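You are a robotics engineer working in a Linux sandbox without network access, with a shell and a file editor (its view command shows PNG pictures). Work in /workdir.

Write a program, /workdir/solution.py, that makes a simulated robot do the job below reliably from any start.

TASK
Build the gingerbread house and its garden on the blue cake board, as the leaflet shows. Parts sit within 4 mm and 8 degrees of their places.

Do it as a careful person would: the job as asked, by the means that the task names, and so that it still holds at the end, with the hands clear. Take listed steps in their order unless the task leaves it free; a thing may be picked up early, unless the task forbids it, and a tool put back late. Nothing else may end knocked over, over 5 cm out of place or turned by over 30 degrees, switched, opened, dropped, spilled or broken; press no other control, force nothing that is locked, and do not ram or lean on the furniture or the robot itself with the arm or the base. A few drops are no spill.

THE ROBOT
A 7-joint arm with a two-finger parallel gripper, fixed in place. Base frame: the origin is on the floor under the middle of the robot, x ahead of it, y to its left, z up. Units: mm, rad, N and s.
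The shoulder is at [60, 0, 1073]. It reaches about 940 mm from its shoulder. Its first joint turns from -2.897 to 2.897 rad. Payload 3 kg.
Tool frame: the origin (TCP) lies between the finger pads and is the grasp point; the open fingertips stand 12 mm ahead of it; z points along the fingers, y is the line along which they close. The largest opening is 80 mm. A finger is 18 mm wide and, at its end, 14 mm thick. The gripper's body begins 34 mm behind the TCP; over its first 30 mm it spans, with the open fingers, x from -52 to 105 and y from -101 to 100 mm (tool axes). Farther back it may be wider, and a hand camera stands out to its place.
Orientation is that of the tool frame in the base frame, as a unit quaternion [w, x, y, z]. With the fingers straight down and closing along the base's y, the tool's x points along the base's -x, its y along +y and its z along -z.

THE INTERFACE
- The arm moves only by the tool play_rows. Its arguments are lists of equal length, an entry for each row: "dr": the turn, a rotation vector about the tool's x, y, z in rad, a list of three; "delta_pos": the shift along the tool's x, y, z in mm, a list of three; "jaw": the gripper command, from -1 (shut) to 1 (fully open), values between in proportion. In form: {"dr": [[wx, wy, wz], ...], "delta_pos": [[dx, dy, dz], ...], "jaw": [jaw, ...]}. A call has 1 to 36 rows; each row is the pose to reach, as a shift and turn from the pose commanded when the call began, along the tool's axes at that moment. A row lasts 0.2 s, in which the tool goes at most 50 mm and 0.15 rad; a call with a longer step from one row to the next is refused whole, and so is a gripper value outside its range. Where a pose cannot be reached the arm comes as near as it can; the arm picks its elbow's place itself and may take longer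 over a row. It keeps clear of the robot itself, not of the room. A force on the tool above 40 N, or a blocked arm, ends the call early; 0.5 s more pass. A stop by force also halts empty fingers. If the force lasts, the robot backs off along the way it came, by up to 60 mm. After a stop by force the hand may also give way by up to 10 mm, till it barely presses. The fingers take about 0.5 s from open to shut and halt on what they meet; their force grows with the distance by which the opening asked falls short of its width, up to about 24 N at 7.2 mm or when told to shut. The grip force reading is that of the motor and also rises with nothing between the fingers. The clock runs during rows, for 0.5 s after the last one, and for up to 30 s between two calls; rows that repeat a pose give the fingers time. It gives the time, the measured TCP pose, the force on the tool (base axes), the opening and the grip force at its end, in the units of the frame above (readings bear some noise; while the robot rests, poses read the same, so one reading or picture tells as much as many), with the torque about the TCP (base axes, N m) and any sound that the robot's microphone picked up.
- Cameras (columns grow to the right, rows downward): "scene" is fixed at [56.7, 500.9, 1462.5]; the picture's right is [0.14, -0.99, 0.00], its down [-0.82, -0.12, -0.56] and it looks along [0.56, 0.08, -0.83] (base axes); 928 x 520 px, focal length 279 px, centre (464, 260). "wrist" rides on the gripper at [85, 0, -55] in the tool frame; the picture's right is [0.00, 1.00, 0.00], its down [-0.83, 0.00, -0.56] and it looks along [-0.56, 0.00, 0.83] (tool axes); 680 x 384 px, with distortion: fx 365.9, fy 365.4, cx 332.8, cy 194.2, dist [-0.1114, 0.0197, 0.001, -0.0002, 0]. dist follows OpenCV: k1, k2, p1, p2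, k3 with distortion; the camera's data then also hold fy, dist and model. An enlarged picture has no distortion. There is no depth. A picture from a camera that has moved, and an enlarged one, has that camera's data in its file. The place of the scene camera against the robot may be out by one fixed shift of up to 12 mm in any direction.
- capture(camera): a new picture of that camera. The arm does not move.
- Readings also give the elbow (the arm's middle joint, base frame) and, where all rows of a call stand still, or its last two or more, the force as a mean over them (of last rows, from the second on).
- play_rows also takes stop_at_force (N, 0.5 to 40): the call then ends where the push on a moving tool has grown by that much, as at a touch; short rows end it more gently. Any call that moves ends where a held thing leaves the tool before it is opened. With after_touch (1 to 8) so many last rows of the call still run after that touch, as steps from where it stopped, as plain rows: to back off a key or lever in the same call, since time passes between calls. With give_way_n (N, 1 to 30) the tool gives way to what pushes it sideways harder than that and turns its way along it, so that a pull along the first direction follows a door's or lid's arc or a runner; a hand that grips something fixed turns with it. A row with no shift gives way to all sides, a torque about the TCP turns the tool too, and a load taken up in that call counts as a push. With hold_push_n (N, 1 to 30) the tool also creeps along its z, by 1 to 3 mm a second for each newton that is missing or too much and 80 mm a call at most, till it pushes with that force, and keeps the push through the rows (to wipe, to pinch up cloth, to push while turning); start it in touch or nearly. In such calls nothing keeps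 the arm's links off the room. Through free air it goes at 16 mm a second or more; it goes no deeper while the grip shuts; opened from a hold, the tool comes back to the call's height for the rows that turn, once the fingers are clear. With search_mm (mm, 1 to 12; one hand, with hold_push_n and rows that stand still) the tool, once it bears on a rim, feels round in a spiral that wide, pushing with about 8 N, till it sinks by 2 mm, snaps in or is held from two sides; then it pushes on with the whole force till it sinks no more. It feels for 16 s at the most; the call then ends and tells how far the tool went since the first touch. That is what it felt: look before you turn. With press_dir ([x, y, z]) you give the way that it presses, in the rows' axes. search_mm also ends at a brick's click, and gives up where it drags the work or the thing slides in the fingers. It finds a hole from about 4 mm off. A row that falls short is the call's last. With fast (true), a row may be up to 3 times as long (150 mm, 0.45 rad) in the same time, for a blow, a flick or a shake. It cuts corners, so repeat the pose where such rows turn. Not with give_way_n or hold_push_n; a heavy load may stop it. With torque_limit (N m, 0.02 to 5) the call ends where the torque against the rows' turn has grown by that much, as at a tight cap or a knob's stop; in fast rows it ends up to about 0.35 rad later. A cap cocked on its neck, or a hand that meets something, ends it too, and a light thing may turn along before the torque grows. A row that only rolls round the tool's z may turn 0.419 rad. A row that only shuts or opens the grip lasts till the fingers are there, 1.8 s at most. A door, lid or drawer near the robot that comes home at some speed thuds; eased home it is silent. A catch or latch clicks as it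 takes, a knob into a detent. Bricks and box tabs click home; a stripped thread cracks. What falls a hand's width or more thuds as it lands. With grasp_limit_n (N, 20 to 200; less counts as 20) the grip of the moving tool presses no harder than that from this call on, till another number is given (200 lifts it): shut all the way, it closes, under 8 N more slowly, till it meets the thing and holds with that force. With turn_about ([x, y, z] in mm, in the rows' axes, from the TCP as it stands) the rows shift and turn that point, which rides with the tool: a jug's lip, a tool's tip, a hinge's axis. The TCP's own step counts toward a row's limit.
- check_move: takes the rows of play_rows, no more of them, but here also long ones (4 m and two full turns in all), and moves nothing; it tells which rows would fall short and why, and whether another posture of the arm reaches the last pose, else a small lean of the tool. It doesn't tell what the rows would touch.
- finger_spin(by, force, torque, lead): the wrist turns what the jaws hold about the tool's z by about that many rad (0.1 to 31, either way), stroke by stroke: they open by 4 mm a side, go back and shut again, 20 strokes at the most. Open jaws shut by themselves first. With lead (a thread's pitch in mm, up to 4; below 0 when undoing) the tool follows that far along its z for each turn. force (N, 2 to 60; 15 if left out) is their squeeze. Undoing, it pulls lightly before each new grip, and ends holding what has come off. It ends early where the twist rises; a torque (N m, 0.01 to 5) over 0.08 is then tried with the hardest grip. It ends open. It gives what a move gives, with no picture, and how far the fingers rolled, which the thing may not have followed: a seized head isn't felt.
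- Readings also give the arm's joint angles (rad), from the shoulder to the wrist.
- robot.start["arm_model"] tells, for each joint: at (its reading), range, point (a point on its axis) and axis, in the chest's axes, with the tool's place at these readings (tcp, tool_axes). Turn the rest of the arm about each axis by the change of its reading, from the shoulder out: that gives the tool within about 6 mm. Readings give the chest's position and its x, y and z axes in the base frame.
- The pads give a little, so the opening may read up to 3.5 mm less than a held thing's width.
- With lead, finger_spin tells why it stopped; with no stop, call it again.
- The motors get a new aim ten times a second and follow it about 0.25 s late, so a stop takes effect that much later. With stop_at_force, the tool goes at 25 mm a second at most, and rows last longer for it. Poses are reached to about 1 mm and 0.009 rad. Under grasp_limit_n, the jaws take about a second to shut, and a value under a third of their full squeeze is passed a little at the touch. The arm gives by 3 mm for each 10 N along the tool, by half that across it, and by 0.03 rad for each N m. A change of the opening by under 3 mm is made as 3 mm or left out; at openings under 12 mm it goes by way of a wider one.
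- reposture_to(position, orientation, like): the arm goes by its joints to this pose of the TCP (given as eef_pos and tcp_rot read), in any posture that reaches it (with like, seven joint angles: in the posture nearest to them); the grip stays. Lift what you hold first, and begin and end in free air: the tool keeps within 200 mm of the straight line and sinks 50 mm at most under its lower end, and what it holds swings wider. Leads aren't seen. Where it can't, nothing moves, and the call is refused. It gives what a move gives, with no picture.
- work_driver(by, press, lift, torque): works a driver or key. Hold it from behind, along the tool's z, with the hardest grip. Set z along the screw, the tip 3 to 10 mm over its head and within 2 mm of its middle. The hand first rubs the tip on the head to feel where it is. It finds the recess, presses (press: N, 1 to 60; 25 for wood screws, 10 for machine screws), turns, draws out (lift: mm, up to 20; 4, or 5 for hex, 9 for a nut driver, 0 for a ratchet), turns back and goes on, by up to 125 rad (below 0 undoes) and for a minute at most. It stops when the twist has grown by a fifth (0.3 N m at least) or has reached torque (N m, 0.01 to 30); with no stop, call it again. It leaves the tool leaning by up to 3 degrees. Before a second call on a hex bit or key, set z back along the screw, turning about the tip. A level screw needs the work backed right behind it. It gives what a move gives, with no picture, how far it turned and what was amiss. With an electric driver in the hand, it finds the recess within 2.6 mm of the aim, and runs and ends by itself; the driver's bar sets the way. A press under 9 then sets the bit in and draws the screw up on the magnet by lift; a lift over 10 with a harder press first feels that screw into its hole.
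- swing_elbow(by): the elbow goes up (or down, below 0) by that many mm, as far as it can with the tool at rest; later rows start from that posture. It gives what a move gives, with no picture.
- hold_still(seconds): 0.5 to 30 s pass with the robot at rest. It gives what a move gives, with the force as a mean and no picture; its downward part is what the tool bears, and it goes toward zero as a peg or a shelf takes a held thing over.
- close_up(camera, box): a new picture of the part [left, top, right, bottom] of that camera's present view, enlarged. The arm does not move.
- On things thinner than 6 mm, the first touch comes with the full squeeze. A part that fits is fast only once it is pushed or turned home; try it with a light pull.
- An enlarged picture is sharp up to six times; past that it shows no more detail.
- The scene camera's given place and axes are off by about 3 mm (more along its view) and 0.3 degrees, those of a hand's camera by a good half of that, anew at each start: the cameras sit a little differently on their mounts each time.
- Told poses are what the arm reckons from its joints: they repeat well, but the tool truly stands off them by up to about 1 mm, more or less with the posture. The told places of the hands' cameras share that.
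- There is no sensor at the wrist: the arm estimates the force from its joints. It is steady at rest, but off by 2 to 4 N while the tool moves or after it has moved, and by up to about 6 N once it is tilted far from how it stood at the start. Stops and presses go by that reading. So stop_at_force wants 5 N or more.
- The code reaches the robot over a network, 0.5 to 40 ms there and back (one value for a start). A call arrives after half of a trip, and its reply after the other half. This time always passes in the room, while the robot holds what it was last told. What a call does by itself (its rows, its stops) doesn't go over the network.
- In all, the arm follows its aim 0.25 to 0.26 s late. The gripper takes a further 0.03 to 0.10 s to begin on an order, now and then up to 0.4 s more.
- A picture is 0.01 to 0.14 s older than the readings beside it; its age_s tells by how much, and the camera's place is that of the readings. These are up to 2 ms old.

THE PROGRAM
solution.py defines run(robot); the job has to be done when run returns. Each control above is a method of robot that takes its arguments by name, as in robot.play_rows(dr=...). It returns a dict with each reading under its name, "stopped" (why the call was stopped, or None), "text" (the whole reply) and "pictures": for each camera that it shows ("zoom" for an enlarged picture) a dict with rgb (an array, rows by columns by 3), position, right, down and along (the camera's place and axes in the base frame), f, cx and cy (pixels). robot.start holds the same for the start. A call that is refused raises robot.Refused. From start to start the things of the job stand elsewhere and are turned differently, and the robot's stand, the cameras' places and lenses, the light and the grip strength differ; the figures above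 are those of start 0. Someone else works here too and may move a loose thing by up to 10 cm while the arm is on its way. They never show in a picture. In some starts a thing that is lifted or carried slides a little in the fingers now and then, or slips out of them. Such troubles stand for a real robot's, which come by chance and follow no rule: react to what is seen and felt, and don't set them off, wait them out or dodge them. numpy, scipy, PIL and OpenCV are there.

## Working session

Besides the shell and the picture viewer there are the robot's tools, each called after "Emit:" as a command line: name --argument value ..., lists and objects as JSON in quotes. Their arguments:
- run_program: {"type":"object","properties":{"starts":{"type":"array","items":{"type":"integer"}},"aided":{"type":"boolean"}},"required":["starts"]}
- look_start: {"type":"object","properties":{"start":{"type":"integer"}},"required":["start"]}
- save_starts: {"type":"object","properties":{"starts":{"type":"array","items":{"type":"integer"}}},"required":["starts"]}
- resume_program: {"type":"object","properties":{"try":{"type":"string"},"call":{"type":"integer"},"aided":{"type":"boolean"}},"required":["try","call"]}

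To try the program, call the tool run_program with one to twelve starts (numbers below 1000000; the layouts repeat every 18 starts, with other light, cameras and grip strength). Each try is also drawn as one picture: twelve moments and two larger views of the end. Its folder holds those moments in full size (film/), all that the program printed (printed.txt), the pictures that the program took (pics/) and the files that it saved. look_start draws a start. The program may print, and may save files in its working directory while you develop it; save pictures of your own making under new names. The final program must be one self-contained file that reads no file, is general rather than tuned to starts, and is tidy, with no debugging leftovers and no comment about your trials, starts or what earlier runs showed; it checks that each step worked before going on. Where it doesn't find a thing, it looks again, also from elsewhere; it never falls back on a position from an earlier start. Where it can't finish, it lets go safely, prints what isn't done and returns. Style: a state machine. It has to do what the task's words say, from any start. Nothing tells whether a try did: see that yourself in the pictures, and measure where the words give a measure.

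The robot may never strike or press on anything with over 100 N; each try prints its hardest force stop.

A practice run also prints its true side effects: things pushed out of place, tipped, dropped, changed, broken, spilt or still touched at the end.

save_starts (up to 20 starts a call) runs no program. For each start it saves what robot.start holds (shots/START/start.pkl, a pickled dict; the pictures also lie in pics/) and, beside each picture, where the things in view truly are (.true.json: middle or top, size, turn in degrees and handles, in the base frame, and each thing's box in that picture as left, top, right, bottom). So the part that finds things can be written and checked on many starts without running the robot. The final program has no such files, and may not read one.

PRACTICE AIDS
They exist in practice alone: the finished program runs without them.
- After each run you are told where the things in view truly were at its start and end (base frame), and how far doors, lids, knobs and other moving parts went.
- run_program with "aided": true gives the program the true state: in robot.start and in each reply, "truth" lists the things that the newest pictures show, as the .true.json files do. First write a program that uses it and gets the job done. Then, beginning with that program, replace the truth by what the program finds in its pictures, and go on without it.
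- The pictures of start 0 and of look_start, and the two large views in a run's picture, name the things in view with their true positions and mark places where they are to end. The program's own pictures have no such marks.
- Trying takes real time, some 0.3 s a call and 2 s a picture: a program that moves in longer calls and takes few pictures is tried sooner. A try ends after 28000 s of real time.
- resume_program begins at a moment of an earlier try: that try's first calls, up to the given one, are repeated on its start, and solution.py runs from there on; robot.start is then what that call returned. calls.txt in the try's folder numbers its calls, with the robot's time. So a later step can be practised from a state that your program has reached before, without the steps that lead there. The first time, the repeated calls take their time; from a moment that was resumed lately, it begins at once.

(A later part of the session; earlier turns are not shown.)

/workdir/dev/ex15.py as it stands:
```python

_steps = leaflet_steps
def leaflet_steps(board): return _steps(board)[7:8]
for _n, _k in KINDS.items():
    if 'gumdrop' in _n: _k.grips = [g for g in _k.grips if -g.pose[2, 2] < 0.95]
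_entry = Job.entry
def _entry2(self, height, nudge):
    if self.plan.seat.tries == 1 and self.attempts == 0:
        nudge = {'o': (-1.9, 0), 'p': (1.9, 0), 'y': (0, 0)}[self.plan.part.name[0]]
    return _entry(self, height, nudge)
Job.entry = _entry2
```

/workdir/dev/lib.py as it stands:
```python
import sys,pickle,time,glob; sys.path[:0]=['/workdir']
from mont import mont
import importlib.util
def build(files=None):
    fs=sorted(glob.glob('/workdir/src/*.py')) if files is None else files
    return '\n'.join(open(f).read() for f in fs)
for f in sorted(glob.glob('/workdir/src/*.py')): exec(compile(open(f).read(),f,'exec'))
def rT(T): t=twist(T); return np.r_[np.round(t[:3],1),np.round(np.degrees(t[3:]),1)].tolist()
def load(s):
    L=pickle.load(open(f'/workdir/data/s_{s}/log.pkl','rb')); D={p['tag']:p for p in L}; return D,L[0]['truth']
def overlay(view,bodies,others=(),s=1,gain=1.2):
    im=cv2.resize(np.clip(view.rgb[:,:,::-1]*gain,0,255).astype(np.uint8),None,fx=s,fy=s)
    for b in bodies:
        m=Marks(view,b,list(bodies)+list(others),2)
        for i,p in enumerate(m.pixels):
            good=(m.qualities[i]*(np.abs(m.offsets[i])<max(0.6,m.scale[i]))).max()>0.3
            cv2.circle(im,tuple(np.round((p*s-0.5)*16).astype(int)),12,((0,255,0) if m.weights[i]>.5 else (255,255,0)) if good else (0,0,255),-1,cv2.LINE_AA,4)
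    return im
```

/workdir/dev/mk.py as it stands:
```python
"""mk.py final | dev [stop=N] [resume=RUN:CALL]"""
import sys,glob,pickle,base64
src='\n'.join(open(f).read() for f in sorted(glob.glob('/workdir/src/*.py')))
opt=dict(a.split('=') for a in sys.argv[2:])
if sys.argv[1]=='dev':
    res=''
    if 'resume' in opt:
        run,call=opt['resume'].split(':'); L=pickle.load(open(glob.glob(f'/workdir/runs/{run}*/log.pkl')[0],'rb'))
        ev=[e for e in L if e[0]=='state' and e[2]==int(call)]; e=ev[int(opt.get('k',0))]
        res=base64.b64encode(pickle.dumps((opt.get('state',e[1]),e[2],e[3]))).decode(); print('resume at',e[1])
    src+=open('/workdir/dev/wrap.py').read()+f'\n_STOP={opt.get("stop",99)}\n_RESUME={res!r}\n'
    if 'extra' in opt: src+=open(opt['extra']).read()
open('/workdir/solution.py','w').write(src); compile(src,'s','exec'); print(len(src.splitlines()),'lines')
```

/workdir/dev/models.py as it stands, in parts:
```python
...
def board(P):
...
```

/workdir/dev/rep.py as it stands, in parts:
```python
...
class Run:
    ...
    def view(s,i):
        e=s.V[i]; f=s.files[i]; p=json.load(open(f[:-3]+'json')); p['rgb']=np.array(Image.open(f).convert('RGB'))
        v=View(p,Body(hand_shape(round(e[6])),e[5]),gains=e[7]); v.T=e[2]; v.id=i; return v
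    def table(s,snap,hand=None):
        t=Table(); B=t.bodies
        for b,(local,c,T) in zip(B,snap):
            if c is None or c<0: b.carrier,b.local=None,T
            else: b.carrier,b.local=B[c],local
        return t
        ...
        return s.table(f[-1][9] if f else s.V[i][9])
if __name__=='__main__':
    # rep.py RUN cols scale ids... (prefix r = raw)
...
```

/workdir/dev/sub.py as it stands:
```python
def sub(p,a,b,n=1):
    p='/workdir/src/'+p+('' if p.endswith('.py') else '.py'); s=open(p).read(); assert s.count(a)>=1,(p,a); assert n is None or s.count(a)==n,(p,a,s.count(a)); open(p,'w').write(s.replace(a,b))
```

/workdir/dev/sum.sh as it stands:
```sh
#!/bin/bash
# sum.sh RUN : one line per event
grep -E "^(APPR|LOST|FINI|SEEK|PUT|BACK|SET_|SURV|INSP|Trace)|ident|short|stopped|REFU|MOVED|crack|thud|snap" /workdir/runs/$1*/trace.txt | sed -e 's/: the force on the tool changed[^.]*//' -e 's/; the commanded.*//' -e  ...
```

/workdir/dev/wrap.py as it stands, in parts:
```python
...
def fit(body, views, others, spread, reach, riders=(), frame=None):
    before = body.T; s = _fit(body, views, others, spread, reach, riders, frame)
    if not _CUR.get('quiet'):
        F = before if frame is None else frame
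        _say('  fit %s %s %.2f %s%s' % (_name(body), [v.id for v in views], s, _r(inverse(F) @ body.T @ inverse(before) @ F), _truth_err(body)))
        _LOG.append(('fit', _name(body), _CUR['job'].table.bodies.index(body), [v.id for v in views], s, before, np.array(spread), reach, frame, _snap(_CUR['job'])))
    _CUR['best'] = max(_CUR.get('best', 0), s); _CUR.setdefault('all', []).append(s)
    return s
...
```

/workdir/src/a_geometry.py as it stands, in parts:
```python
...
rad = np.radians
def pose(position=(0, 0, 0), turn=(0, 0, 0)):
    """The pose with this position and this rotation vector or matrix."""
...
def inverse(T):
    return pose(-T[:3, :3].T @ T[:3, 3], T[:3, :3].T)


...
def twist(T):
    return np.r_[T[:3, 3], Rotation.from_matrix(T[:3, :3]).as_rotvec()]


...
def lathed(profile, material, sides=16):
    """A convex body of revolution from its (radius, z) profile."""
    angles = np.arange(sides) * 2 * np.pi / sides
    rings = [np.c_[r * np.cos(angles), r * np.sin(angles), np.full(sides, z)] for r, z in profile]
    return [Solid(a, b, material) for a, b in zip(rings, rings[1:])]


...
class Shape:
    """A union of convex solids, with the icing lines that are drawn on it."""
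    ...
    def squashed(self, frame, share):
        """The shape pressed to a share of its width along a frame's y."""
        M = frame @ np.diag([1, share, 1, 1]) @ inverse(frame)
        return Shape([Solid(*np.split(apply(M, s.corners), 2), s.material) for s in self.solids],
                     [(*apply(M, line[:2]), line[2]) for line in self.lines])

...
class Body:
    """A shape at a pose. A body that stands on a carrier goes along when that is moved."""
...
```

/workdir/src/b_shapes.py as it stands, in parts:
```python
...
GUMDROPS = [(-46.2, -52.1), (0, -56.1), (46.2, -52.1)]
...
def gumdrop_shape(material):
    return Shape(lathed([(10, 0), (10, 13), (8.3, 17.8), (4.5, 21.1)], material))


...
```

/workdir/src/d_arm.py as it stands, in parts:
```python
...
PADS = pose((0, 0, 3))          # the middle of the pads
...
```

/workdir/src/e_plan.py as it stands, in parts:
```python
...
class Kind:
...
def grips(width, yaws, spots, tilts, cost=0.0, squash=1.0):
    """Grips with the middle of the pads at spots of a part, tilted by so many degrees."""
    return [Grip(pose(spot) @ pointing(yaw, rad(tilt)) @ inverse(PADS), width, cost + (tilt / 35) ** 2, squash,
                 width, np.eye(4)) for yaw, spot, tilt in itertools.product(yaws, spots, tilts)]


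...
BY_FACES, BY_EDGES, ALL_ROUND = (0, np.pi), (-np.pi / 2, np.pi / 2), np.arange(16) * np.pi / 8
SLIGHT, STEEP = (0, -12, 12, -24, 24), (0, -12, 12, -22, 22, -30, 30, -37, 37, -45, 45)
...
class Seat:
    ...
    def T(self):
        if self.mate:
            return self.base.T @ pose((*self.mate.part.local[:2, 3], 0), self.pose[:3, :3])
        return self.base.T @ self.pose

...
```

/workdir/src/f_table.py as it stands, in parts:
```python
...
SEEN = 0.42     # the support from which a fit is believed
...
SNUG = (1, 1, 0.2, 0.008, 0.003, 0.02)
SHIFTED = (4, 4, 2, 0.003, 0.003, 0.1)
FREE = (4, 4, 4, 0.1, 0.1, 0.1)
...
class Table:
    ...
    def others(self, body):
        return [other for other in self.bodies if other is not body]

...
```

```bash
cd /workdir; for s in 40 41 44 45 10 12; do echo == $s; dev/sum.sh 033_start$s 130 | grep -v "^SURV\|^FINI" | sed 's/ gumdrop//'; done; grep -n -B3 -A12 "locate board" runs/033_start45/trace.txt | tail -30 | cut -c1-150
```

```text
== 40
AP @27 orange [-0.4 -1.0 20.8|21.6 14.4 -110.9] open 34/34 try 1
ident orange [57,58,61,62] [0.82,0.81,0.83] [0.4 -0.2 0|-0.1 0 -0.1] 
AP @63 yellow [0.8 -0.8 20.8|8.6 20.9 -44.4] open 34/34 try 1
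SEEK @73 
ident yellow [76,79,83] [0,0,0,0.99,0.99,0.99,0.99,0.99,0.99,0.99,0.99,0.99,0.6,0.6,0.65,0.62,0.59,0.64,0.63,0.62,0.65] at
ident yellow [87,91] [0.96,0.98,0.98,0.94,0.98,0.98,0.95,0.98,0.98,0.95,0.98,0.98,0.63,0.66,0.68,0.58,0.64,0.72,0.75,0.75,
AP @92 purple [-1.0 0.4 20.8|-30.1 6.0 154.9] open 34/34 try 1
ident purple [125,126,129,130] [0.86,0.85,0.87] [-1.1 0.1 0.1|-0.1 0 -0.1] 
AP @131 yellow [-0.4 -1.0 20.8|21.6 14.4 -110.9] open 34/34 try 2
held yellow [150,151] as 0.45 best 0.64 MOVED [1.6 0.5 -2.7|0 0.2 0] 
ident yellow [162,163,166,167] [0.91,0.92,0.92] [0.2 0.8 0.1|0 0 0] 
== 41
AP @24 orange [-0.8 -0.8 20.8|25.8 10.7 -133.0] open 34/34 try 1
SEEK @32 
ident orange [35,38,42] [0,0,0,0.98,0.99,0.99,0.98,0.99,0.99,0.98,0.99,0.99,0.7,0.94,0.94,0.64,0.66,0.67,0.71,0.73,0.76] a
ident orange [46,50] [0.81,0.92,0.91,0.75,0.92,0.91,0.76,0.92,0.91,0.75,0.91,0.91,0.59,0.58,0.6,0.58,0.59,0.6,0.58,0.59,0.
AP @51 yellow [0.8 0.8 20.8|-8.6 20.9 44.4] open 34/34 try 1
ident yellow [79,80,83,84] [0.84,0.84,0.84] [0.2 -0.5 0.1|0 0 0.2] 
AP @85 purple [0 1.1 20.8|-17.3 17.3 88.8] open 34/34 try 1
#109 play n7 d[-3.8,0,9.4] f[1.1,-1.2,-0.2] w17.3 g13 STOP 7
BACK_OFF @111 
ident purple [126,127,130,131] [0.81,0.82,0.82] [-0.2 0.1 0|0.1 0 0.3] 
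AP @132 orange [0.8 -0.8 20.8|8.6 20.9 -44.4] open 34/34 try 2
held orange [151,152] as 0.41 best 0.61 MOVED [0 -0.4 1.1|0 -1.1 0] 
ident orange [165,166,169,170] [0.73,0.73,0.74] [0.1 0 0|0 0 0.2] 
== 44
AP @25 orange [-1.0 -0.4 20.8|30.1 6.0 -154.9] open 34/34 try 1
held orange [50,51] as 0.62 best 0.71 MOVED [1.5 0 -1.9|0 -1.0 0] 
ident orange [56,57,60,61] [0.8,0.81,0.8] [0.7 0.3 0|0 0 0] 
AP @62 yellow [0.4 -1.0 20.8|13.0 19.4 -66.6] open 34/34 try 1
ident yellow [94,95,98,99] [0.9,0.9,0.9] [0.4 -0.2 0.1|0.1 0 0] 
AP @100 purple [0.8 -0.8 20.8|8.6 20.9 -44.4] open 34/34 try 1
BACK_OFF @127 
ident purple [145,146,149,150] [0.84,0.83,0.82] [0.4 -0.6 -0.1|0.1 0 -0.2] 
== 45
AP @24 yellow [0 -1.1 20.8|17.3 17.3 -88.8] open 34/34 try 1
held yellow [41,42] as 0.64 best 0.70 MOVED [0 0.5 0.2|-0.1 0.6 0] 
ident yellow [65,66,69,70] [0.92,0.92,0.92] [-0.2 0.4 0.1|-0.1 0 0] 
AP @71 purple [-1.0 0.4 20.8|-30.1 6.0 154.9] open 34/34 try 1
#96 play n7 d[-3.8,0,9.4] f[-0.3,0.2,1.2] w17.3 g14 STOP 7
BACK_OFF @98 
ident purple [113,114,117,118] [0.84,0.84,0.83] [0.1 0 0|0 0 0] 
AP @119 orange [-1.0 0.4 20.8|-4.3 -21.7 -22.2] open 34/34 try 1
ident orange [150,151,154,155] [0.83,0.83,0.83] [0.2 0.7 0|-0.1 0 0] 
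== 10
AP @27 yellow [-0.8 -0.8 20.8|8.6 -20.9 44.4] open 34/34 try 1
held yellow [46,47] as 0.41 best 0.72 MOVED [1.0 0.3 1.0|-0.1 -0.2 0] 
ident yellow [57,58,62,63] [0.87,0.88,0.88] [0.2 0.4 0.2|0.1 0 0] 
AP @64 orange [1.1 0 20.8|0 22.0 0] open 34/34 try 1
ident orange [93,94,97,98] [0.77,0.78,0.78] [-0.5 0.1 0|0 0 0.1] 
AP @99 purple [1.0 0.4 20.8|-30.1 -6.0 -154.9] open 34/34 try 1
ident purple [133,134,137,138] [0.71,0.75,0.77] [1.1 0.5 1.7|0 0 -2.1] 
SEEK @138 
ident purple [141,144,149] [0.76,0.79,0.82,0.78,0.79,0.83,0.84,0.79,0.8,0.81,0.79,0.8,0.81,0.8,0.81,0.58,0.59,0.6,0.58,0.5
ident purple [154,158] [0.48,0.73,0.77,0.73,0.72,0.79,0.48,0.72,0.76,0.48,0.72,0.77,0.48,0.74,0.78,0.49,0.53,0.67,0.47,0.5
== 12
AP @24 orange [0.8 -0.8 20.8|8.6 20.9 -44.4] open 34/34 try 1
held orange [42,43] as 0.45 best 0.76 MOVED [0.1 -0.5 1.3|0 0.5 0] 
ident orange [55,56,59,60] [0.81,0.8,0.81] [0.1 0.5 0|0 0 -0.1] 
AP @61 purple [-0.4 -1.0 20.8|21.6 14.4 -110.9] open 34/34 try 1
held purple [80,81] as 0.40 best 0.61 MOVED [0 -0.4 0.9|0 0 0] 
ident purple [94,95,98,99] [0.82,0.83,0.88] [1.3 0.1 0.4|-0.2 0 -0.2] 
AP @100 yellow [-0.4 -1.0 20.8|21.6 14.4 -110.9] open 34/34 try 1
ident yellow [133,134,137,138] [0.89,0.89,0.9] [-0.2 0 -0.1|0.1 0 0.2] 
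5:  locate board [5] True 0.73 [526.7 300.8 754.0|-0.0 0.0 -44.7]  err[-0.3, -0.2, 0.6] 0 t0
6-FIND_LEAFLET @5 t6 real14 
7-   #7 play n13 d[5.8, 2.5, -27.6] f[-0.2, -0.3, 0.8] w79.9 g0 
8-  locate leaflet [5, 8] True 0.71 [713.4 391.9 740.0|-0.0 -0.0 -45.8] 
9-CALIBRATE_CAMERA @8 t11 real21 
10-   #10 play n22 d[28.7, -55.3, 213.1] f[-0.8, 0.4, 1.4] w79.9 g0 
11-   #13 play n23 d[-72.0, -19.4, -9.9] f[-1.2, 0.7, 1.2] w79.9 g0 
12-   #16 play n23 d[39.2, 55.0, 33.1] f[-0.4, 0.3, 0.3] w79.9 g0 
13-  fit board [5, 11, 14, 17] 0.66 [-0.1 -0.2 -0.0|-0.0 0.0 -0.1] err[-0.5, -0.3, 0.7] 0 t0
14-SURVEY @17 t29 real35 
15-   #19 play n19 d[-224.2, -268.4, -175.0] f[-0.8, 0.7, -0.2] w79.9 g0 
16-   #22 play n23 d[290.9, 440.5, 73.8] f[-1.4, -0.3, 0.3] w79.9 g0 
17-  locate rack [5, 20, 23] True 0.70 [262.2 343.6 750.0|0.0 0.0 -45.0] 
--
45-   #44 play n15 d[154.0, 47.6, -245.0] f[0.5, -0.3, -0.4] w17.3 g14 
46-   #47 play n16 d[-24.0, -58.8, -6.0] f[-1.9, 0.0, 1.4] w17.3 g14 
47-  fit board [45, 48] 0.06 [4.5 3.4 0.0|0.0 -0.0 -1.2]
48:  locate board [45, 48] True 0.73 [551.7 357.7 754.0|0.0 -0.0 -45.3]  err[-0.3, 0.7, 0.7] -0 t0
49-   #50 play n19 d[-142.0, -24.2, 257.7] f[-0.7, -0.6, 0.0] w17.3 g14 
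50-  held yellow gumdrop [51, 52] as 0.78 best 0.82  
51-  fit board [51] 0.84 [-0.4 -0.1 0.8|0.0 0.0 0.0] err[-0.7, 1.0, 1.5] -0 t0
52-INSERT @52 t108 real183 
53-   #53 play n6 d[-7.6, 0.0, 19.6] f[-0.9, -0.9, -0.5] w17.3 g14 
54-  held yellow gumdrop [54, 55] as 0.75 best 0.76  
55-  fit board [54] 0.82 [-0.2 0.1 1.1|0.0 0.0 -0.0] err[-0.7, 1.2, 1.8] -0 t0
56-   #56 play n2 d[0.9, 0.4, 0.0] f[-0.7, -0.6, -0.1] w17.3 g14 
57-   #57 play n2 d[0.2, -0.0, 0.0] f[-1.5, -0.5, -0.5] w17.3 g14 
58-   #58 play n7 d[-3.6, 0.0, 9.2] f[0.0, -0.1, 0.8] w17.3 g14 
59-  held yellow gumdrop [59, 60] as 0.69 best 0.70  
60-  fit board [59] 0.86 [0.1 0.0 1.0|0.0 0.0 -0.0] err[-0.6, 1.1, 1.6] -0 t0
```

```bash
cd /workdir/dev; python3 rep.py 033_start10 2 1 r134 r138 r154 r158; cp ../m.png ../m1.png; grep -A22 "^GRASP @13[0-9]" ../runs/033_start40/trace.txt | cut -c1-140; grep "ident purple" ../runs/033_start10/trace.txt | sed 's/\[0\.[0-9]*,.*, 0\.[0-9]*\] / /' ; python3 rep.py 033_start40 2 1 r151 151 r154 154
```

```text
GRASP @138 t215 real279 
   #139 play n3 d[-19.1, -0.1, 44.5] f[1.5, -0.9, -1.1] w33.7 g0 
  fit yellow gumdrop [140, 141] 0.98 [-0.1 -0.4 0.0|0.0 0.0 -0.1]
   #142 play n2 d[0.0, 0.2, 0.4] f[0.8, 0.0, -1.0] w33.7 g0 
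   #143 play n8 d[-8.7, 0.0, 21.6] f[1.0, -0.4, -0.4] w33.7 g0 
   #144 play n3 d[0.0, 0.0, 0.0] f[0.9, -0.5, -0.2] w22.6 g0 
   #145 play n3 d[0.0, 0.0, 0.0] f[0.9, -0.4, -0.3] w17.8 g10 
LIFT @145 t222 real285 
   #146 play n6 d[6.0, -0.0, -14.8] f[0.8, -0.2, -2.2] w17.8 g10 
   #147 play n5 d[9.3, -0.0, -23.2] f[0.2, -0.9, -1.8] w17.8 g10 
CARRY @147 t226 real289 
   #149 play n15 d[253.5, 108.5, 95.7] f[-1.1, -0.7, 0.3] w17.8 g10 
  held yellow gumdrop [150, 151] as 0.45 best 0.64 MOVED [1.6 0.5 -2.7|-0.0 0.2 -0.0] 
  fit board [150] 0.85 [-0.5 0.2 0.9|0.0 0.0 -0.0] err[-1.0, 0.2, 1.6] 0 t0
INSERT @151 t229 real295 
   #152 play n7 d[-9.3, -0.0, 23.1] f[0.5, -0.5, -2.0] w17.8 g10 
  held yellow gumdrop [153, 154] as 0.61 best 0.64  
  fit board [153] 0.86 [0.4 -0.1 0.9|0.0 0.0 0.0] err[-0.7, -0.2, 1.5] 0 t0
   #155 play n7 d[-3.6, -0.0, 9.0] f[-0.5, 0.5, 0.2] w17.8 g10 
  held yellow gumdrop [156, 157] as 0.51 best 0.57  
  fit board [156] 0.85 [-0.2 0.1 1.1|0.0 0.0 0.0] err[-0.8, 0.0, 1.8] 0 t0
RELEASE @157 t234 real305 yellow gumdrop off [0.0 0.3 1.9|0.3 -0.2 0.2]
   #158 play n3 d[0.0, 0.0, 0.0] f[-0.6, 0.4, -0.1] w33.7 g0 
  ident purple gumdrop [133, 134, 137, 138] True  [1.1 0.5 1.7|0.0 0.0 -2.1] 
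  ident purple gumdrop [141, 144, 149] True  [0.4 0.6 -2.1|0.1 0.1 179.2] 
  ident purple gumdrop [154, 158] True  [0.8 0.6 0.7|0.1 0.0 -0.2] 
```

View /workdir/m1.png

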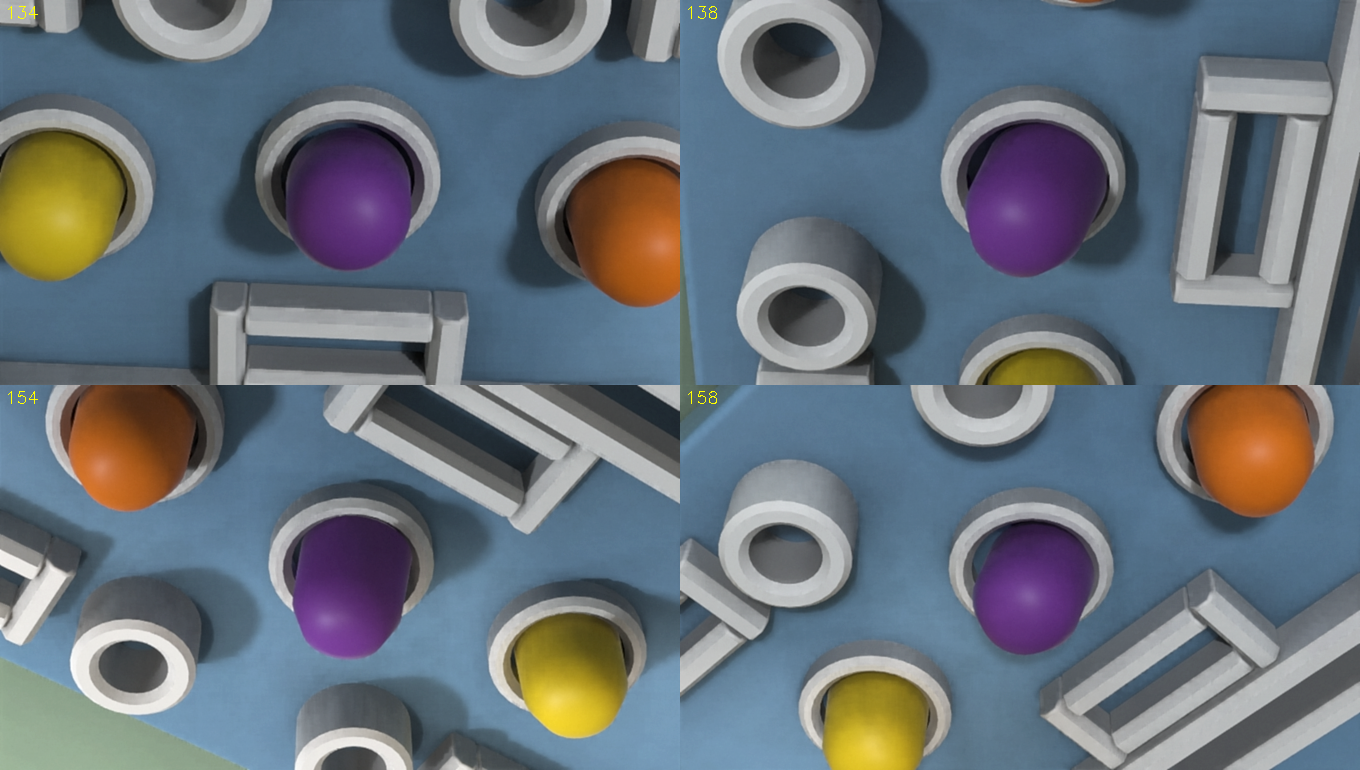

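```bash
cd /workdir/dev; cat > gum2.py <<'EOF'
from rep import *
def dome(material,R=10,H=12,angles=(0,22,44,64,82)):
    return Shape(lathed([(R,0)]+[(R*np.cos(a),H+R*np.sin(a)) for a in rad(angles)],material))
def cases(run):
    for d in sorted(glob.glob(f'/workdir/runs/{run}_*')):
        r=Run(d)
        for e in r.F:
            if 'gumdrop' in e[1] and e[6] is None and r.V[e[3][0]][8] in('check','examine'):
                t=r.table(e[9]); p=t.bodies[e[2]]
                if p.carrier is t.board: yield os.path.basename(d),r,t,p,[r.view(i) for i in e[3]]
if __name__=='__main__':
  for name,r,t,p,views in cases('033'):
    seat=t.board.T@pose((*GUMDROPS['opy'.index(p.name[0])],0)); out=[]
    for shape in (p.shape,dome(p.shape.materials[0])):
        p.shape=shape
        for spread,reach in ((SNUG,3),(SHIFTED,7),(FREE,9),((2,2,2,0.25,0.25,0),4)):
            p.T=seat; s=fit(p,views,t.bodies,spread,reach,frame=seat@pose(Z*12) if spread[3]>0.2 else None); x=inverse(seat)@p.T
            out.append('%.2f z%.1f t%.0f'%(s,x[2,3],np.degrees(np.arccos(min(1,x[2,2])))))
        out.append('||')
    print(name[9:],p.name[:3],views[0].id,' '.join(out),flush=True)
EOF
timeout 560 python3 gum2.py
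```

```text
10 yel 57 0.87 z0.2 t0 0.88 z0.7 t0 0.88 z0.7 t2 0.88 z0.6 t2 || 0.87 z0.4 t0 0.88 z1.2 t0 0.89 z1.3 t1 0.88 z1.2 t1 ||
10 ora 93 0.77 z-0.0 t0 0.77 z-0.1 t0 0.79 z-0.0 t2 0.78 z-0.0 t2 || 0.78 z0.1 t0 0.78 z0.3 t0 0.79 z0.2 t4 0.78 z0.2 t4 ||
10 pur 133 0.70 z0.4 t0 0.75 z1.7 t0 0.76 z2.2 t9 0.75 z1.8 t6 || 0.70 z0.5 t0 0.77 z2.2 t0 0.77 z2.3 t1 0.77 z2.4 t1 ||
10 pur 154 0.71 z0.3 t0 0.72 z2.0 t0 0.77 z2.2 t6 0.76 z2.1 t8 || 0.66 z0.4 t0 0.73 z2.5 t0 0.80 z2.6 t7 0.81 z2.6 t9 ||
12 ora 55 0.81 z0.0 t0 0.81 z0.0 t0 0.81 z0.0 t1 0.81 z0.0 t1 || 0.81 z0.2 t0 0.80 z0.4 t0 0.80 z0.3 t3 0.81 z0.3 t2 ||
12 pur 94 0.82 z0.4 t0 0.84 z1.1 t0 0.88 z1.6 t9 0.88 z1.5 t10 || 0.82 z0.5 t0 0.83 z1.3 t0 0.86 z1.9 t8 0.86 z1.9 t8 ||
12 yel 133 0.89 z-0.1 t0 0.89 z-0.1 t0 0.90 z-0.1 t2 0.89 z-0.1 t2 || 0.90 z0.1 t0 0.90 z0.3 t0 0.90 z0.3 t3 0.90 z0.3 t3 ||
40 ora 57 0.82 z0.0 t0 0.82 z0.0 t0 0.83 z0.0 t2 0.83 z0.0 t2 || 0.83 z0.1 t0 0.82 z0.3 t0 0.82 z0.4 t2 0.83 z0.5 t1 ||
40 pur 125 0.86 z0.1 t0 0.85 z0.3 t0 0.86 z0.2 t2 0.87 z0.2 t2 || 0.88 z0.4 t0 0.87 z0.8 t0 0.88 z0.7 t1 0.86 z0.9 t1 ||
40 yel 162 0.92 z0.1 t0 0.92 z0.2 t0 0.92 z0.2 t1 0.92 z0.2 t1 || 0.93 z0.4 t0 0.92 z0.6 t0 0.93 z0.6 t1 0.92 z0.7 t0 ||
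41 yel 79 0.84 z0.1 t0 0.84 z0.2 t0 0.85 z0.2 t1 0.85 z0.2 t0 || 0.84 z0.2 t0 0.84 z0.5 t0 0.84 z0.4 t3 0.85 z0.4 t2 ||
41 pur 126 0.81 z-0.0 t0 0.81 z-0.0 t0 0.81 z-0.0 t2 0.84 z-0.0 t2 || 0.82 z0.1 t0 0.82 z0.3 t0 0.82 z0.3 t3 0.82 z0.4 t2 ||
41 ora 165 0.73 z-0.0 t0 0.73 z-0.1 t0 0.75 z-0.1 t2 0.73 z-0.1 t1 || 0.76 z0.1 t0 0.76 z0.2 t0 0.74 z0.1 t3 0.76 z0.2 t2 ||
44 ora 56 0.80 z0.0 t0 0.80 z-0.0 t0 0.80 z0.1 t2 0.79 z0.1 t2 || 0.82 z0.2 t0 0.81 z0.4 t0 0.82 z0.3 t2 0.81 z0.4 t1 ||
44 yel 94 0.90 z0.1 t0 0.89 z0.3 t0 0.89 z0.3 t1 0.89 z0.3 t1 || 0.91 z0.3 t0 0.90 z0.7 t0 0.90 z0.6 t2 0.90 z0.6 t2 ||
44 pur 145 0.84 z-0.1 t0 0.83 z-0.2 t0 0.82 z-0.2 t0 0.84 z-0.2 t1 || 0.84 z0.1 t0 0.84 z0.3 t0 0.86 z0.2 t6 0.84 z0.2 t5 ||
45 yel 65 0.92 z0.1 t0 0.92 z0.2 t0 0.91 z0.2 t2 0.92 z0.2 t2 || 0.93 z0.3 t0 0.92 z0.5 t0 0.92 z0.6 t2 0.91 z0.5 t2 ||
45 pur 113 0.84 z-0.0 t0 0.84 z-0.0 t0 0.85 z0.0 t1 0.85 z0.0 t1 || 0.86 z0.2 t0 0.85 z0.4 t0 0.85 z0.4 t4 0.84 z0.4 t5 ||
45 ora 150 0.83 z0.0 t0 0.83 z-0.0 t0 0.83 z0.0 t1 0.83 z0.1 t1 || 0.84 z0.2 t0 0.83 z0.4 t0 0.84 z0.3 t4 0.84 z0.3 t3 ||
```

View /workdir/m.png

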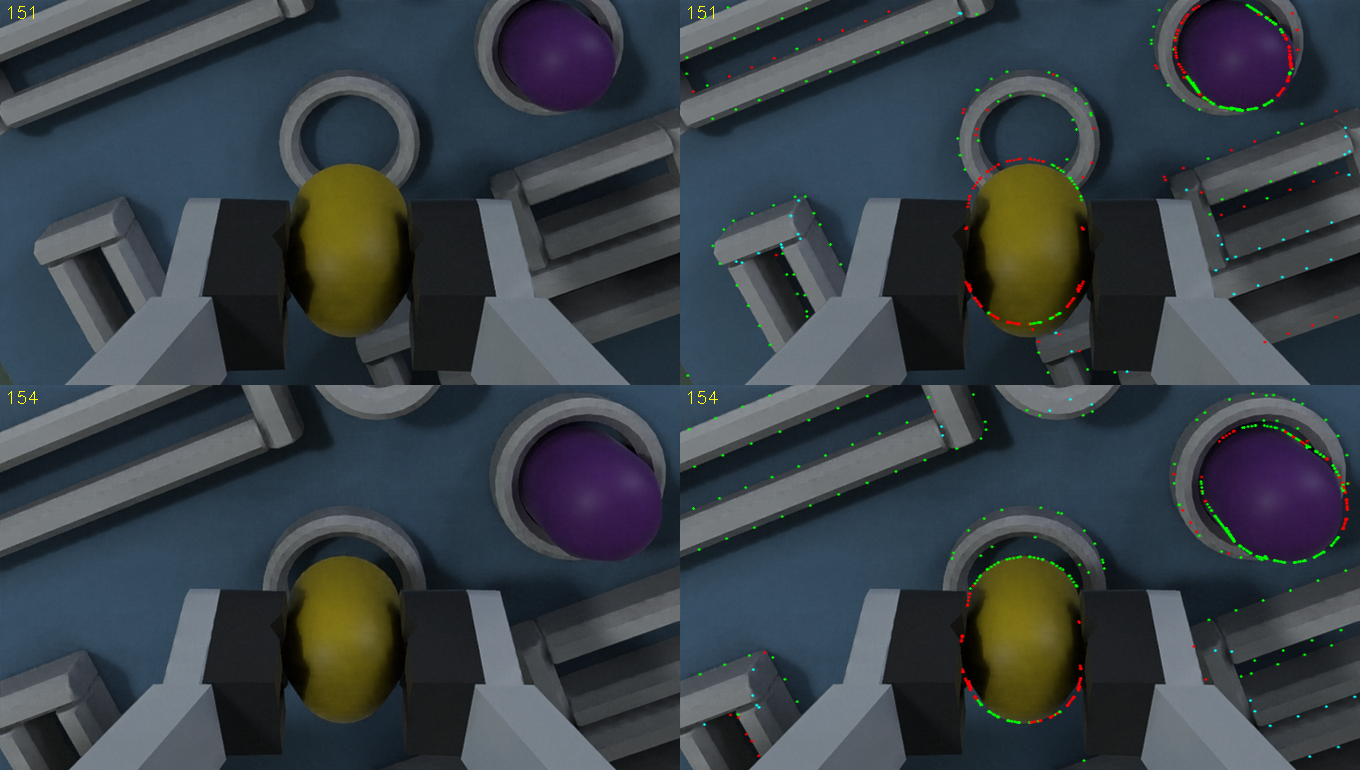

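```bash
cd /workdir/dev; cat > gum3.py <<'EOF'
from rep import *
for d in sorted(glob.glob('/workdir/runs/033_*')):
    r=Run(d); seen=set()
    for k,e in enumerate(r.S):
        if e[1]=='carry':
            ids=[i for i in sorted(r.V) if i>e[2]][:2]; idx=5+e[3]['plan']['part']; t=r.table(r.V[ids[0]][9]); p=t.bodies[idx]
            views=[r.view(i) for i in ids]; pads=views[0].hand.T@PADS; out=[]
            for sq in (1,0.94,0.9,0.86,0.82):
                shape=p.shape.squashed(inverse(p.T)@pads,sq)
                a=fit(Body(shape,p.T),views,t.others(p),(0.05,0.1,0.05,0.0005,0.0005,0.0005),4,frame=pads)
                b=Body(shape,p.T); s=fit(b,views,t.others(p),(0.5,0.25,1.5,0.003,0.03,0.004),4,frame=pads); x=twist(inverse(pads)@b.T@inverse(p.T)@pads)
                out.append('%.2f/%.2f(%.1f %.1f %.1f)'%(a,s,*x[:3]))
            print(d[-2:],p.name[:3],'w%.1f'%r.V[ids[0]][6],' '.join(out),flush=True)
EOF
timeout 560 python3 gum3.py
```

```text
10 yel w17.3 0.73/0.72(-0.1 0.2 -0.0) 0.70/0.72(-0.1 0.2 -0.1) 0.69/0.70(-0.1 0.0 -0.1) 0.64/0.65(-0.1 -0.1 -0.1) 0.63/0.64(-0.2 -0.2 0.0)
10 ora w17.6 0.28/0.29(-0.1 0.1 -0.5) 0.25/0.28(-0.1 0.1 -0.5) 0.20/0.22(-0.1 0.1 -0.4) 0.18/0.20(-0.1 0.0 -0.6) 0.16/0.18(-0.0 0.1 -0.7)
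10 pur w17.3 0.54/0.55(-0.2 0.4 -0.1) 0.54/0.57(-0.2 0.5 -0.2) 0.51/0.53(-0.2 0.3 -0.2) 0.46/0.46(-0.2 0.2 -0.2) 0.46/0.44(-0.1 0.1 -0.2)
12 ora w17.2 0.45/0.76(0.1 -0.5 1.3) 0.47/0.75(0.1 -0.5 1.4) 0.51/0.76(0.1 -0.2 1.3) 0.57/0.75(0.1 0.1 1.3) 0.58/0.75(0.1 0.1 1.6)
12 pur w17.2 0.39/0.61(0.0 -0.4 0.9) 0.49/0.60(0.0 -0.4 0.9) 0.48/0.58(0.0 -0.3 0.9) 0.40/0.53(0.0 -0.1 0.9) 0.38/0.45(0.0 -0.1 0.7)
12 yel w17.4 0.63/0.64(-0.1 -0.2 0.1) 0.70/0.70(-0.0 -0.2 0.1) 0.68/0.67(-0.1 -0.2 0.2) 0.58/0.59(-0.0 -0.1 0.2) 0.51/0.51(-0.1 -0.5 -0.3)
40 ora w17.4 0.64/0.66(-0.0 0.2 -0.0) 0.68/0.69(-0.0 0.2 0.1) 0.64/0.64(-0.0 0.2 0.1) 0.59/0.70(-0.0 0.6 -0.5) 0.59/0.65(-0.1 0.5 -0.3)
40 pur w17.4 0.45/0.55(-0.1 0.3 -0.9) 0.46/0.59(-0.1 0.4 -0.9) 0.47/0.53(-0.1 0.4 -0.8) 0.37/0.46(-0.1 0.2 -0.8) 0.34/0.37(-0.1 0.0 -0.8)
40 yel w17.8 0.45/0.62(-0.0 0.5 -1.5) 0.42/0.58(0.0 0.6 -1.5) 0.42/0.59(-0.0 0.5 -1.5) 0.44/0.48(-0.0 -0.2 -1.5) 0.43/0.49(-0.0 -0.1 -1.4)
41 yel w17.3 0.51/0.53(-0.0 -0.3 -0.2) 0.57/0.58(-0.0 -0.3 -0.2) 0.54/0.55(-0.0 -0.2 -0.2) 0.46/0.47(-0.0 -0.1 -0.2) 0.42/0.42(-0.0 -0.0 -0.2)
41 pur w17.3 0.47/0.49(-0.1 -0.3 -0.1) 0.51/0.52(-0.1 -0.3 -0.3) 0.49/0.47(-0.1 -0.3 -0.3) 0.42/0.42(-0.1 -0.2 -0.4) 0.38/0.38(-0.1 -0.0 -0.4)
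41 ora w17.0 0.41/0.61(-0.0 -0.4 1.1) 0.44/0.60(-0.0 -0.4 0.9) 0.43/0.56(-0.0 -0.4 0.9) 0.45/0.50(-0.0 -0.3 0.9) 0.44/0.48(0.0 -0.5 0.6)
44 ora w17.4 0.82/0.83(-0.0 -0.1 -0.0) 0.87/0.88(-0.0 -0.1 0.1) 0.86/0.85(-0.1 -0.1 0.1) 0.74/0.75(-0.1 -0.1 0.3) 0.71/0.72(-0.1 0.2 -0.3)
44 yel w17.2 0.53/0.53(-0.0 0.1 0.1) 0.59/0.58(-0.0 0.2 0.1) 0.56/0.56(-0.0 0.2 0.1) 0.47/0.48(-0.0 0.2 0.2) 0.42/0.46(-0.0 -0.4 -0.1)
44 pur w17.2 0.51/0.56(-0.1 -0.1 -0.4) 0.58/0.62(-0.1 -0.1 -0.4) 0.60/0.61(-0.1 -0.1 -0.3) 0.49/0.53(-0.1 -0.2 -0.5) 0.44/0.48(-0.1 -0.4 -0.5)
45 yel w17.3 0.64/0.70(0.0 0.5 0.2) 0.67/0.70(0.0 0.5 0.2) 0.67/0.66(-0.0 0.5 0.4) 0.57/0.62(-0.0 0.3 0.4) 0.53/0.55(-0.0 0.1 0.4)
45 pur w17.3 0.51/0.51(-0.1 -0.1 -0.1) 0.57/0.57(-0.0 -0.1 -0.0) 0.58/0.58(-0.1 -0.0 -0.0) 0.46/0.46(-0.1 0.0 0.1) 0.40/0.39(-0.1 0.1 -0.1)
45 ora w17.0 0.41/0.48(-0.2 0.4 -0.0) 0.45/0.48(-0.1 0.5 -0.3) 0.44/0.45(-0.1 0.5 -0.6) 0.41/0.45(-0.0 0.4 -0.7) 0.41/0.40(-0.0 0.0 -0.7)
```

```bash
cd /workdir/dev; python3 - <<'EOF'
from sub import sub
sub('e_plan',"""    perch: float = 3.2          # from which height over its seat it counts as caught on the rim
""","""    squat: bool = False         # caught aslant on its socket's rim, it looks nearly as if it were seated
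""")
sub('e_plan',"""    holds = grips(19.5, ALL_ROUND, [(0, 0, 18)], STEEP)
    return Kind(gumdrop_shape(material), 16, holds, 4.2, face=(0, 0, 0), drop=2, perch=1.6)
""","""    holds = grips(19.5, ALL_ROUND, [(0, 0, 18)], STEEP, squash=0.94)
    return Kind(gumdrop_shape(material), 16, holds, 4.2, face=(0, 0, 0), drop=2, squat=True)
""")
sub('e_plan',"np.linalg.norm(off) < 3.2 and off[2] < kind.perch","np.linalg.norm(off) < 3.2 and not (kind.squat and off[2] > 0.9)")
sub('f_table',"""        A pose that keeps to its guess, and one that is upright, get the benefit of the doubt.\"\"\"
        found = [(SEEN, part.T)]
        for guess in guesses:
            for spread, reach, credit in ((SNUG, 3, 0.07), (SHIFTED, 7, 0.04), (FREE, 9, 0)):
""","""        A pose that keeps to its guess, and one that is upright, get the benefit of the doubt.\"\"\"
        found = [(SEEN, part.T)]
        fits = ((FREE, 7, 0.04),) if part.kind.squat else ((SNUG, 3, 0.07), (SHIFTED, 7, 0.04), (FREE, 9, 0))
        for guess in guesses:
            for spread, reach, credit in fits:
""")
EOF
sed -i "s/'o': (-1.9, 0), 'p': (1.9, 0), 'y': (0, 0)/'o': (-2.4, 0), 'p': (2.1, 0), 'y': (1.7, 0.8)/" ex15.py; cd ..; python3 dev/mk.py dev extra=dev/ex15.py
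```

```text
1977 lines
```

Emit:
run_program --starts '[10,12,3,7]' --aided true

```text
start 10: the program ran to its end; ended at 337 s after 254 calls; force stops 0; side effects: none; picture: runs/034_start10/film.png
truly, at the start (base frame, mm): cake board middle [568.0, 442.0, 754.0], turned 42.0 degrees; gingerbread gable middle [435.0, 695.0, 802.0], turned -53.0 degrees; gingerbread wall middle [347.0, 723.0, 779.0], turned -53.0 degrees; gingerbread roof middle [819.0, 305.0, 757.0], turned -46.0 degrees; dark tree biscuit middle [248.0, 679.0, 785.0], turned -53.0 degrees; pale tree biscuit middle [290.0, 711.0, 789.0], turned -53.0 degrees; fence wafer middle [205.0, 647.0, 767.0], turned -53.0 degrees; candy stick middle [349.0, 545.0, 778.0], turned -53.0 degrees; gingerbread gable middle [453.0, 758.0, 802.0], turned -53.0 degrees; gingerbread wall middle [414.0, 634.0, 779.0], turned -53.0 degrees; gingerbread roof middle [895.0, 226.0, 757.0], turned -46.0 degrees; dark tree biscuit middle [302.0, 607.0, 785.0], turned -53.0 degrees; pale tree biscuit middle [344.0, 639.0, 789.0], turned -53.0 degrees; fence wafer middle [259.0, 575.0, 767.0], turned -53.0 degrees; candy stick middle [391.0, 577.0, 778.0], turned -53.0 degrees; chocolate door middle [306.0, 513.0, 773.0], turned -53.0 degrees
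truly, at the end (base frame, mm): cake board middle [568.0, 442.0, 754.0], turned 42.0 degrees; gingerbread gable middle [435.0, 695.0, 802.0], turned -53.0 degrees; gingerbread wall middle [347.0, 723.0, 779.0], turned -53.0 degrees; gingerbread roof middle [819.0, 305.0, 757.0], turned -46.0 degrees; dark tree biscuit middle [248.0, 679.0, 785.0], turned -53.0 degrees; pale tree biscuit middle [290.0, 711.0, 789.0], turned -53.0 degrees; fence wafer middle [205.0, 647.0, 767.0], turned -53.0 degrees; candy stick middle [349.0, 545.0, 778.0], turned -53.0 degrees; gingerbread gable middle [453.0, 758.0, 802.0], turned -53.0 degrees; gingerbread wall middle [414.0, 634.0, 779.0], turned -53.0 degrees; gingerbread roof middle [895.0, 226.0, 757.0], turned -46.0 degrees; dark tree biscuit middle [302.0, 607.0, 785.0], turned -53.0 degrees; pale tree biscuit middle [344.0, 639.0, 789.0], turned -53.0 degrees; fence wafer middle [259.0, 575.0, 767.0], turned -53.0 degrees; candy stick middle [391.0, 577.0, 778.0], turned -53.0 degrees; chocolate door middle [306.0, 513.0, 773.0], turned -53.0 degrees
The house and its garden are built.
real 398 s, sim 337 s, calls 254

start 12: the program ran to its end; ended at 190 s after 137 calls; force stops 0; side effects: none; picture: runs/034_start12/film.png
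truly, at the start (base frame, mm): cake board middle [423.0, 475.0, 754.0], turned -49.0 degrees; gingerbread gable middle [256.0, 719.0, 802.0], turned -47.0 degrees; gingerbread wall middle [165.0, 739.0, 779.0], turned -47.0 degrees; gingerbread roof middle [637.0, 346.0, 757.0], turned -44.0 degrees; dark tree biscuit middle [71.0, 685.0, 785.0], turned -47.0 degrees; pale tree biscuit middle [110.0, 721.0, 789.0], turned -47.0 degrees; fence wafer middle [33.0, 648.0, 767.0], turned -47.0 degrees; candy stick middle [186.0, 561.0, 778.0], turned -47.0 degrees; gingerbread gable middle [268.0, 785.0, 802.0], turned -47.0 degrees; gingerbread wall middle [242.0, 657.0, 779.0], turned -47.0 degrees; gingerbread roof middle [716.0, 270.0, 757.0], turned -44.0 degrees; dark tree biscuit middle [133.0, 619.0, 785.0], turned -47.0 degrees; pale tree biscuit middle [171.0, 655.0, 789.0], turned -47.0 degrees; fence wafer middle [94.0, 582.0, 767.0], turned -47.0 degrees; candy stick middle [225.0, 597.0, 778.0], turned -47.0 degrees; chocolate door middle [147.0, 525.0, 773.0], turned -47.0 degrees
truly, at the end (base frame, mm): cake board middle [423.0, 475.0, 754.0], turned -49.0 degrees; gingerbread gable middle [256.0, 719.0, 802.0], turned -47.0 degrees; gingerbread wall middle [165.0, 739.0, 779.0], turned -47.0 degrees; gingerbread roof middle [637.0, 346.0, 757.0], turned -44.0 degrees; dark tree biscuit middle [71.0, 685.0, 785.0], turned -47.0 degrees; pale tree biscuit middle [110.0, 721.0, 789.0], turned -47.0 degrees; fence wafer middle [33.0, 648.0, 767.0], turned -47.0 degrees; candy stick middle [186.0, 561.0, 778.0], turned -47.0 degrees; gingerbread gable middle [268.0, 785.0, 802.0], turned -47.0 degrees; gingerbread wall middle [242.0, 657.0, 779.0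], turned -47.0 degrees; gingerbread roof middle [716.0, 270.0, 757.0], turned -44.0 degrees; dark tree biscuit middle [133.0, 619.0, 785.0], turned -47.0 degrees; pale tree biscuit middle [171.0, 655.0, 789.0], turned -47.0 degrees; fence wafer middle [94.0, 582.0, 767.0], turned -47.0 degrees; candy stick middle [225.0, 597.0, 778.0], turned -47.0 degrees; chocolate door middle [147.0, 525.0, 773.0], turned -47.0 degrees
The house and its garden are built.
real 245 s, sim 190 s, calls 137

start 3: the program ran to its end; ended at 335 s after 248 calls; force stops 0; side effects: none; picture: runs/034_start3/film.png
truly, at the start (base frame, mm): cake board middle [477.0, 347.0, 754.0], turned -44.0 degrees; gingerbread gable middle [325.0, 592.0, 802.0], turned -44.0 degrees; gingerbread wall middle [233.0, 607.0, 779.0], turned -44.0 degrees; gingerbread roof middle [706.0, 198.0, 757.0], turned -50.0 degrees; dark tree biscuit middle [142.0, 548.0, 785.0], turned -44.0 degrees; pale tree biscuit middle [179.0, 586.0, 789.0], turned -44.0 degrees; fence wafer middle [105.0, 510.0, 767.0], turned -44.0 degrees; candy stick middle [263.0, 431.0, 778.0], turned -44.0 degrees; gingerbread gable middle [333.0, 658.0, 802.0], turned -44.0 degrees; gingerbread wall middle [314.0, 529.0, 779.0], turned -44.0 degrees; gingerbread roof middle [777.0, 114.0, 757.0], turned -50.0 degrees; dark tree biscuit middle [207.0, 485.0, 785.0], turned -44.0 degrees; pale tree biscuit middle [244.0, 523.0, 789.0], turned -44.0 degrees; fence wafer middle [170.0, 447.0, 767.0], turned -44.0 degrees; candy stick middle [300.0, 469.0, 778.0], turned -44.0 degrees; chocolate door middle [226.0, 393.0, 773.0], turned -44.0 degrees
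truly, at the end (base frame, mm): cake board middle [477.0, 347.0, 754.0], turned -44.0 degrees; gingerbread gable middle [325.0, 592.0, 802.0], turned -44.0 degrees; gingerbread wall middle [233.0, 607.0, 779.0], turned -44.0 degrees; gingerbread roof middle [706.0, 198.0, 757.0], turned -50.0 degrees; dark tree biscuit middle [142.0, 548.0, 785.0], turned -44.0 degrees; pale tree biscuit middle [179.0, 586.0, 789.0], turned -44.0 degrees; fence wafer middle [105.0, 510.0, 767.0], turned -44.0 degrees; candy stick middle [263.0, 431.0, 778.0], turned -44.0 degrees; gingerbread gable middle [333.0, 658.0, 802.0], turned -44.0 degrees; gingerbread wall middle [314.0, 529.0, 779.0], turned -44.0 degrees; gingerbread roof middle [777.0, 114.0, 757.0], turned -50.0 degrees; dark tree biscuit middle [207.0, 485.0, 785.0], turned -44.0 degrees; pale tree biscuit middle [244.0, 523.0, 789.0], turned -44.0 degrees; fence wafer middle [170.0, 447.0, 767.0], turned -44.0 degrees; candy stick middle [300.0, 469.0, 778.0], turned -44.0 degrees; chocolate door middle [226.0, 393.0, 773.0], turned -44.0 degrees
The house and its garden are built.
real 400 s, sim 335 s, calls 248

start 7: the program ran to its end; ended at 203 s after 143 calls; force stops 0; side effects: none; picture: runs/034_start7/film.png
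truly, at the start (base frame, mm): cake board middle [491.0, 336.0, 754.0], turned -45.0 degrees; gingerbread gable middle [324.0, 587.0, 802.0], turned -49.0 degrees; gingerbread wall middle [234.0, 610.0, 779.0], turned -49.0 degrees; gingerbread roof middle [736.0, 202.0, 757.0], turned -50.0 degrees; dark tree biscuit middle [138.0, 559.0, 785.0], turned -49.0 degrees; pale tree biscuit middle [178.0, 594.0, 789.0], turned -49.0 degrees; fence wafer middle [98.0, 524.0, 767.0], turned -49.0 degrees; candy stick middle [248.0, 432.0, 778.0], turned -49.0 degrees; gingerbread gable middle [338.0, 652.0, 802.0], turned -49.0 degrees; gingerbread wall middle [307.0, 526.0, 779.0], turned -49.0 degrees; gingerbread roof middle [807.0, 118.0, 757.0], turned -50.0 degrees; dark tree biscuit middle [197.0, 491.0, 785.0], turned -49.0 degrees; pale tree biscuit middle [237.0, 526.0, 789.0], turned -49.0 degrees; fence wafer middle [157.0, 456.0, 767.0], turned -49.0 degrees; candy stick middle [288.0, 467.0, 778.0], turned -49.0 degrees; chocolate door middle [208.0, 397.0, 773.0], turned -49.0 degrees
truly, at the end (base frame, mm): cake board middle [491.0, 336.0, 754.0], turned -45.0 degrees; gingerbread gable middle [324.0, 587.0, 802.0], turned -49.0 degrees; gingerbread wall middle [234.0, 610.0, 779.0], turned -49.0 degrees; gingerbread roof middle [736.0, 202.0, 757.0], turned -50.0 degrees; dark tree biscuit middle [138.0, 559.0, 785.0], turned -49.0 degrees; pale tree biscuit middle [178.0, 594.0, 789.0], turned -49.0 degrees; fence wafer middle [98.0, 524.0, 767.0], turned -49.0 degrees; candy stick middle [248.0, 432.0, 778.0], turned -49.0 degrees; gingerbread gable middle [338.0, 652.0, 802.0], turned -49.0 degrees; gingerbread wall middle [307.0, 526.0,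 779.0], turned -49.0 degrees; gingerbread roof middle [807.0, 118.0, 757.0], turned -50.0 degrees; dark tree biscuit middle [197.0, 491.0, 785.0], turned -49.0 degrees; pale tree biscuit middle [237.0, 526.0, 789.0], turned -49.0 degrees; fence wafer middle [157.0, 456.0, 767.0], turned -49.0 degrees; candy stick middle [288.0, 467.0, 778.0], turned -49.0 degrees; chocolate door middle [208.0, 397.0, 773.0], turned -49.0 degrees
The house and its garden are built.
real 261 s, sim 203 s, calls 143
```

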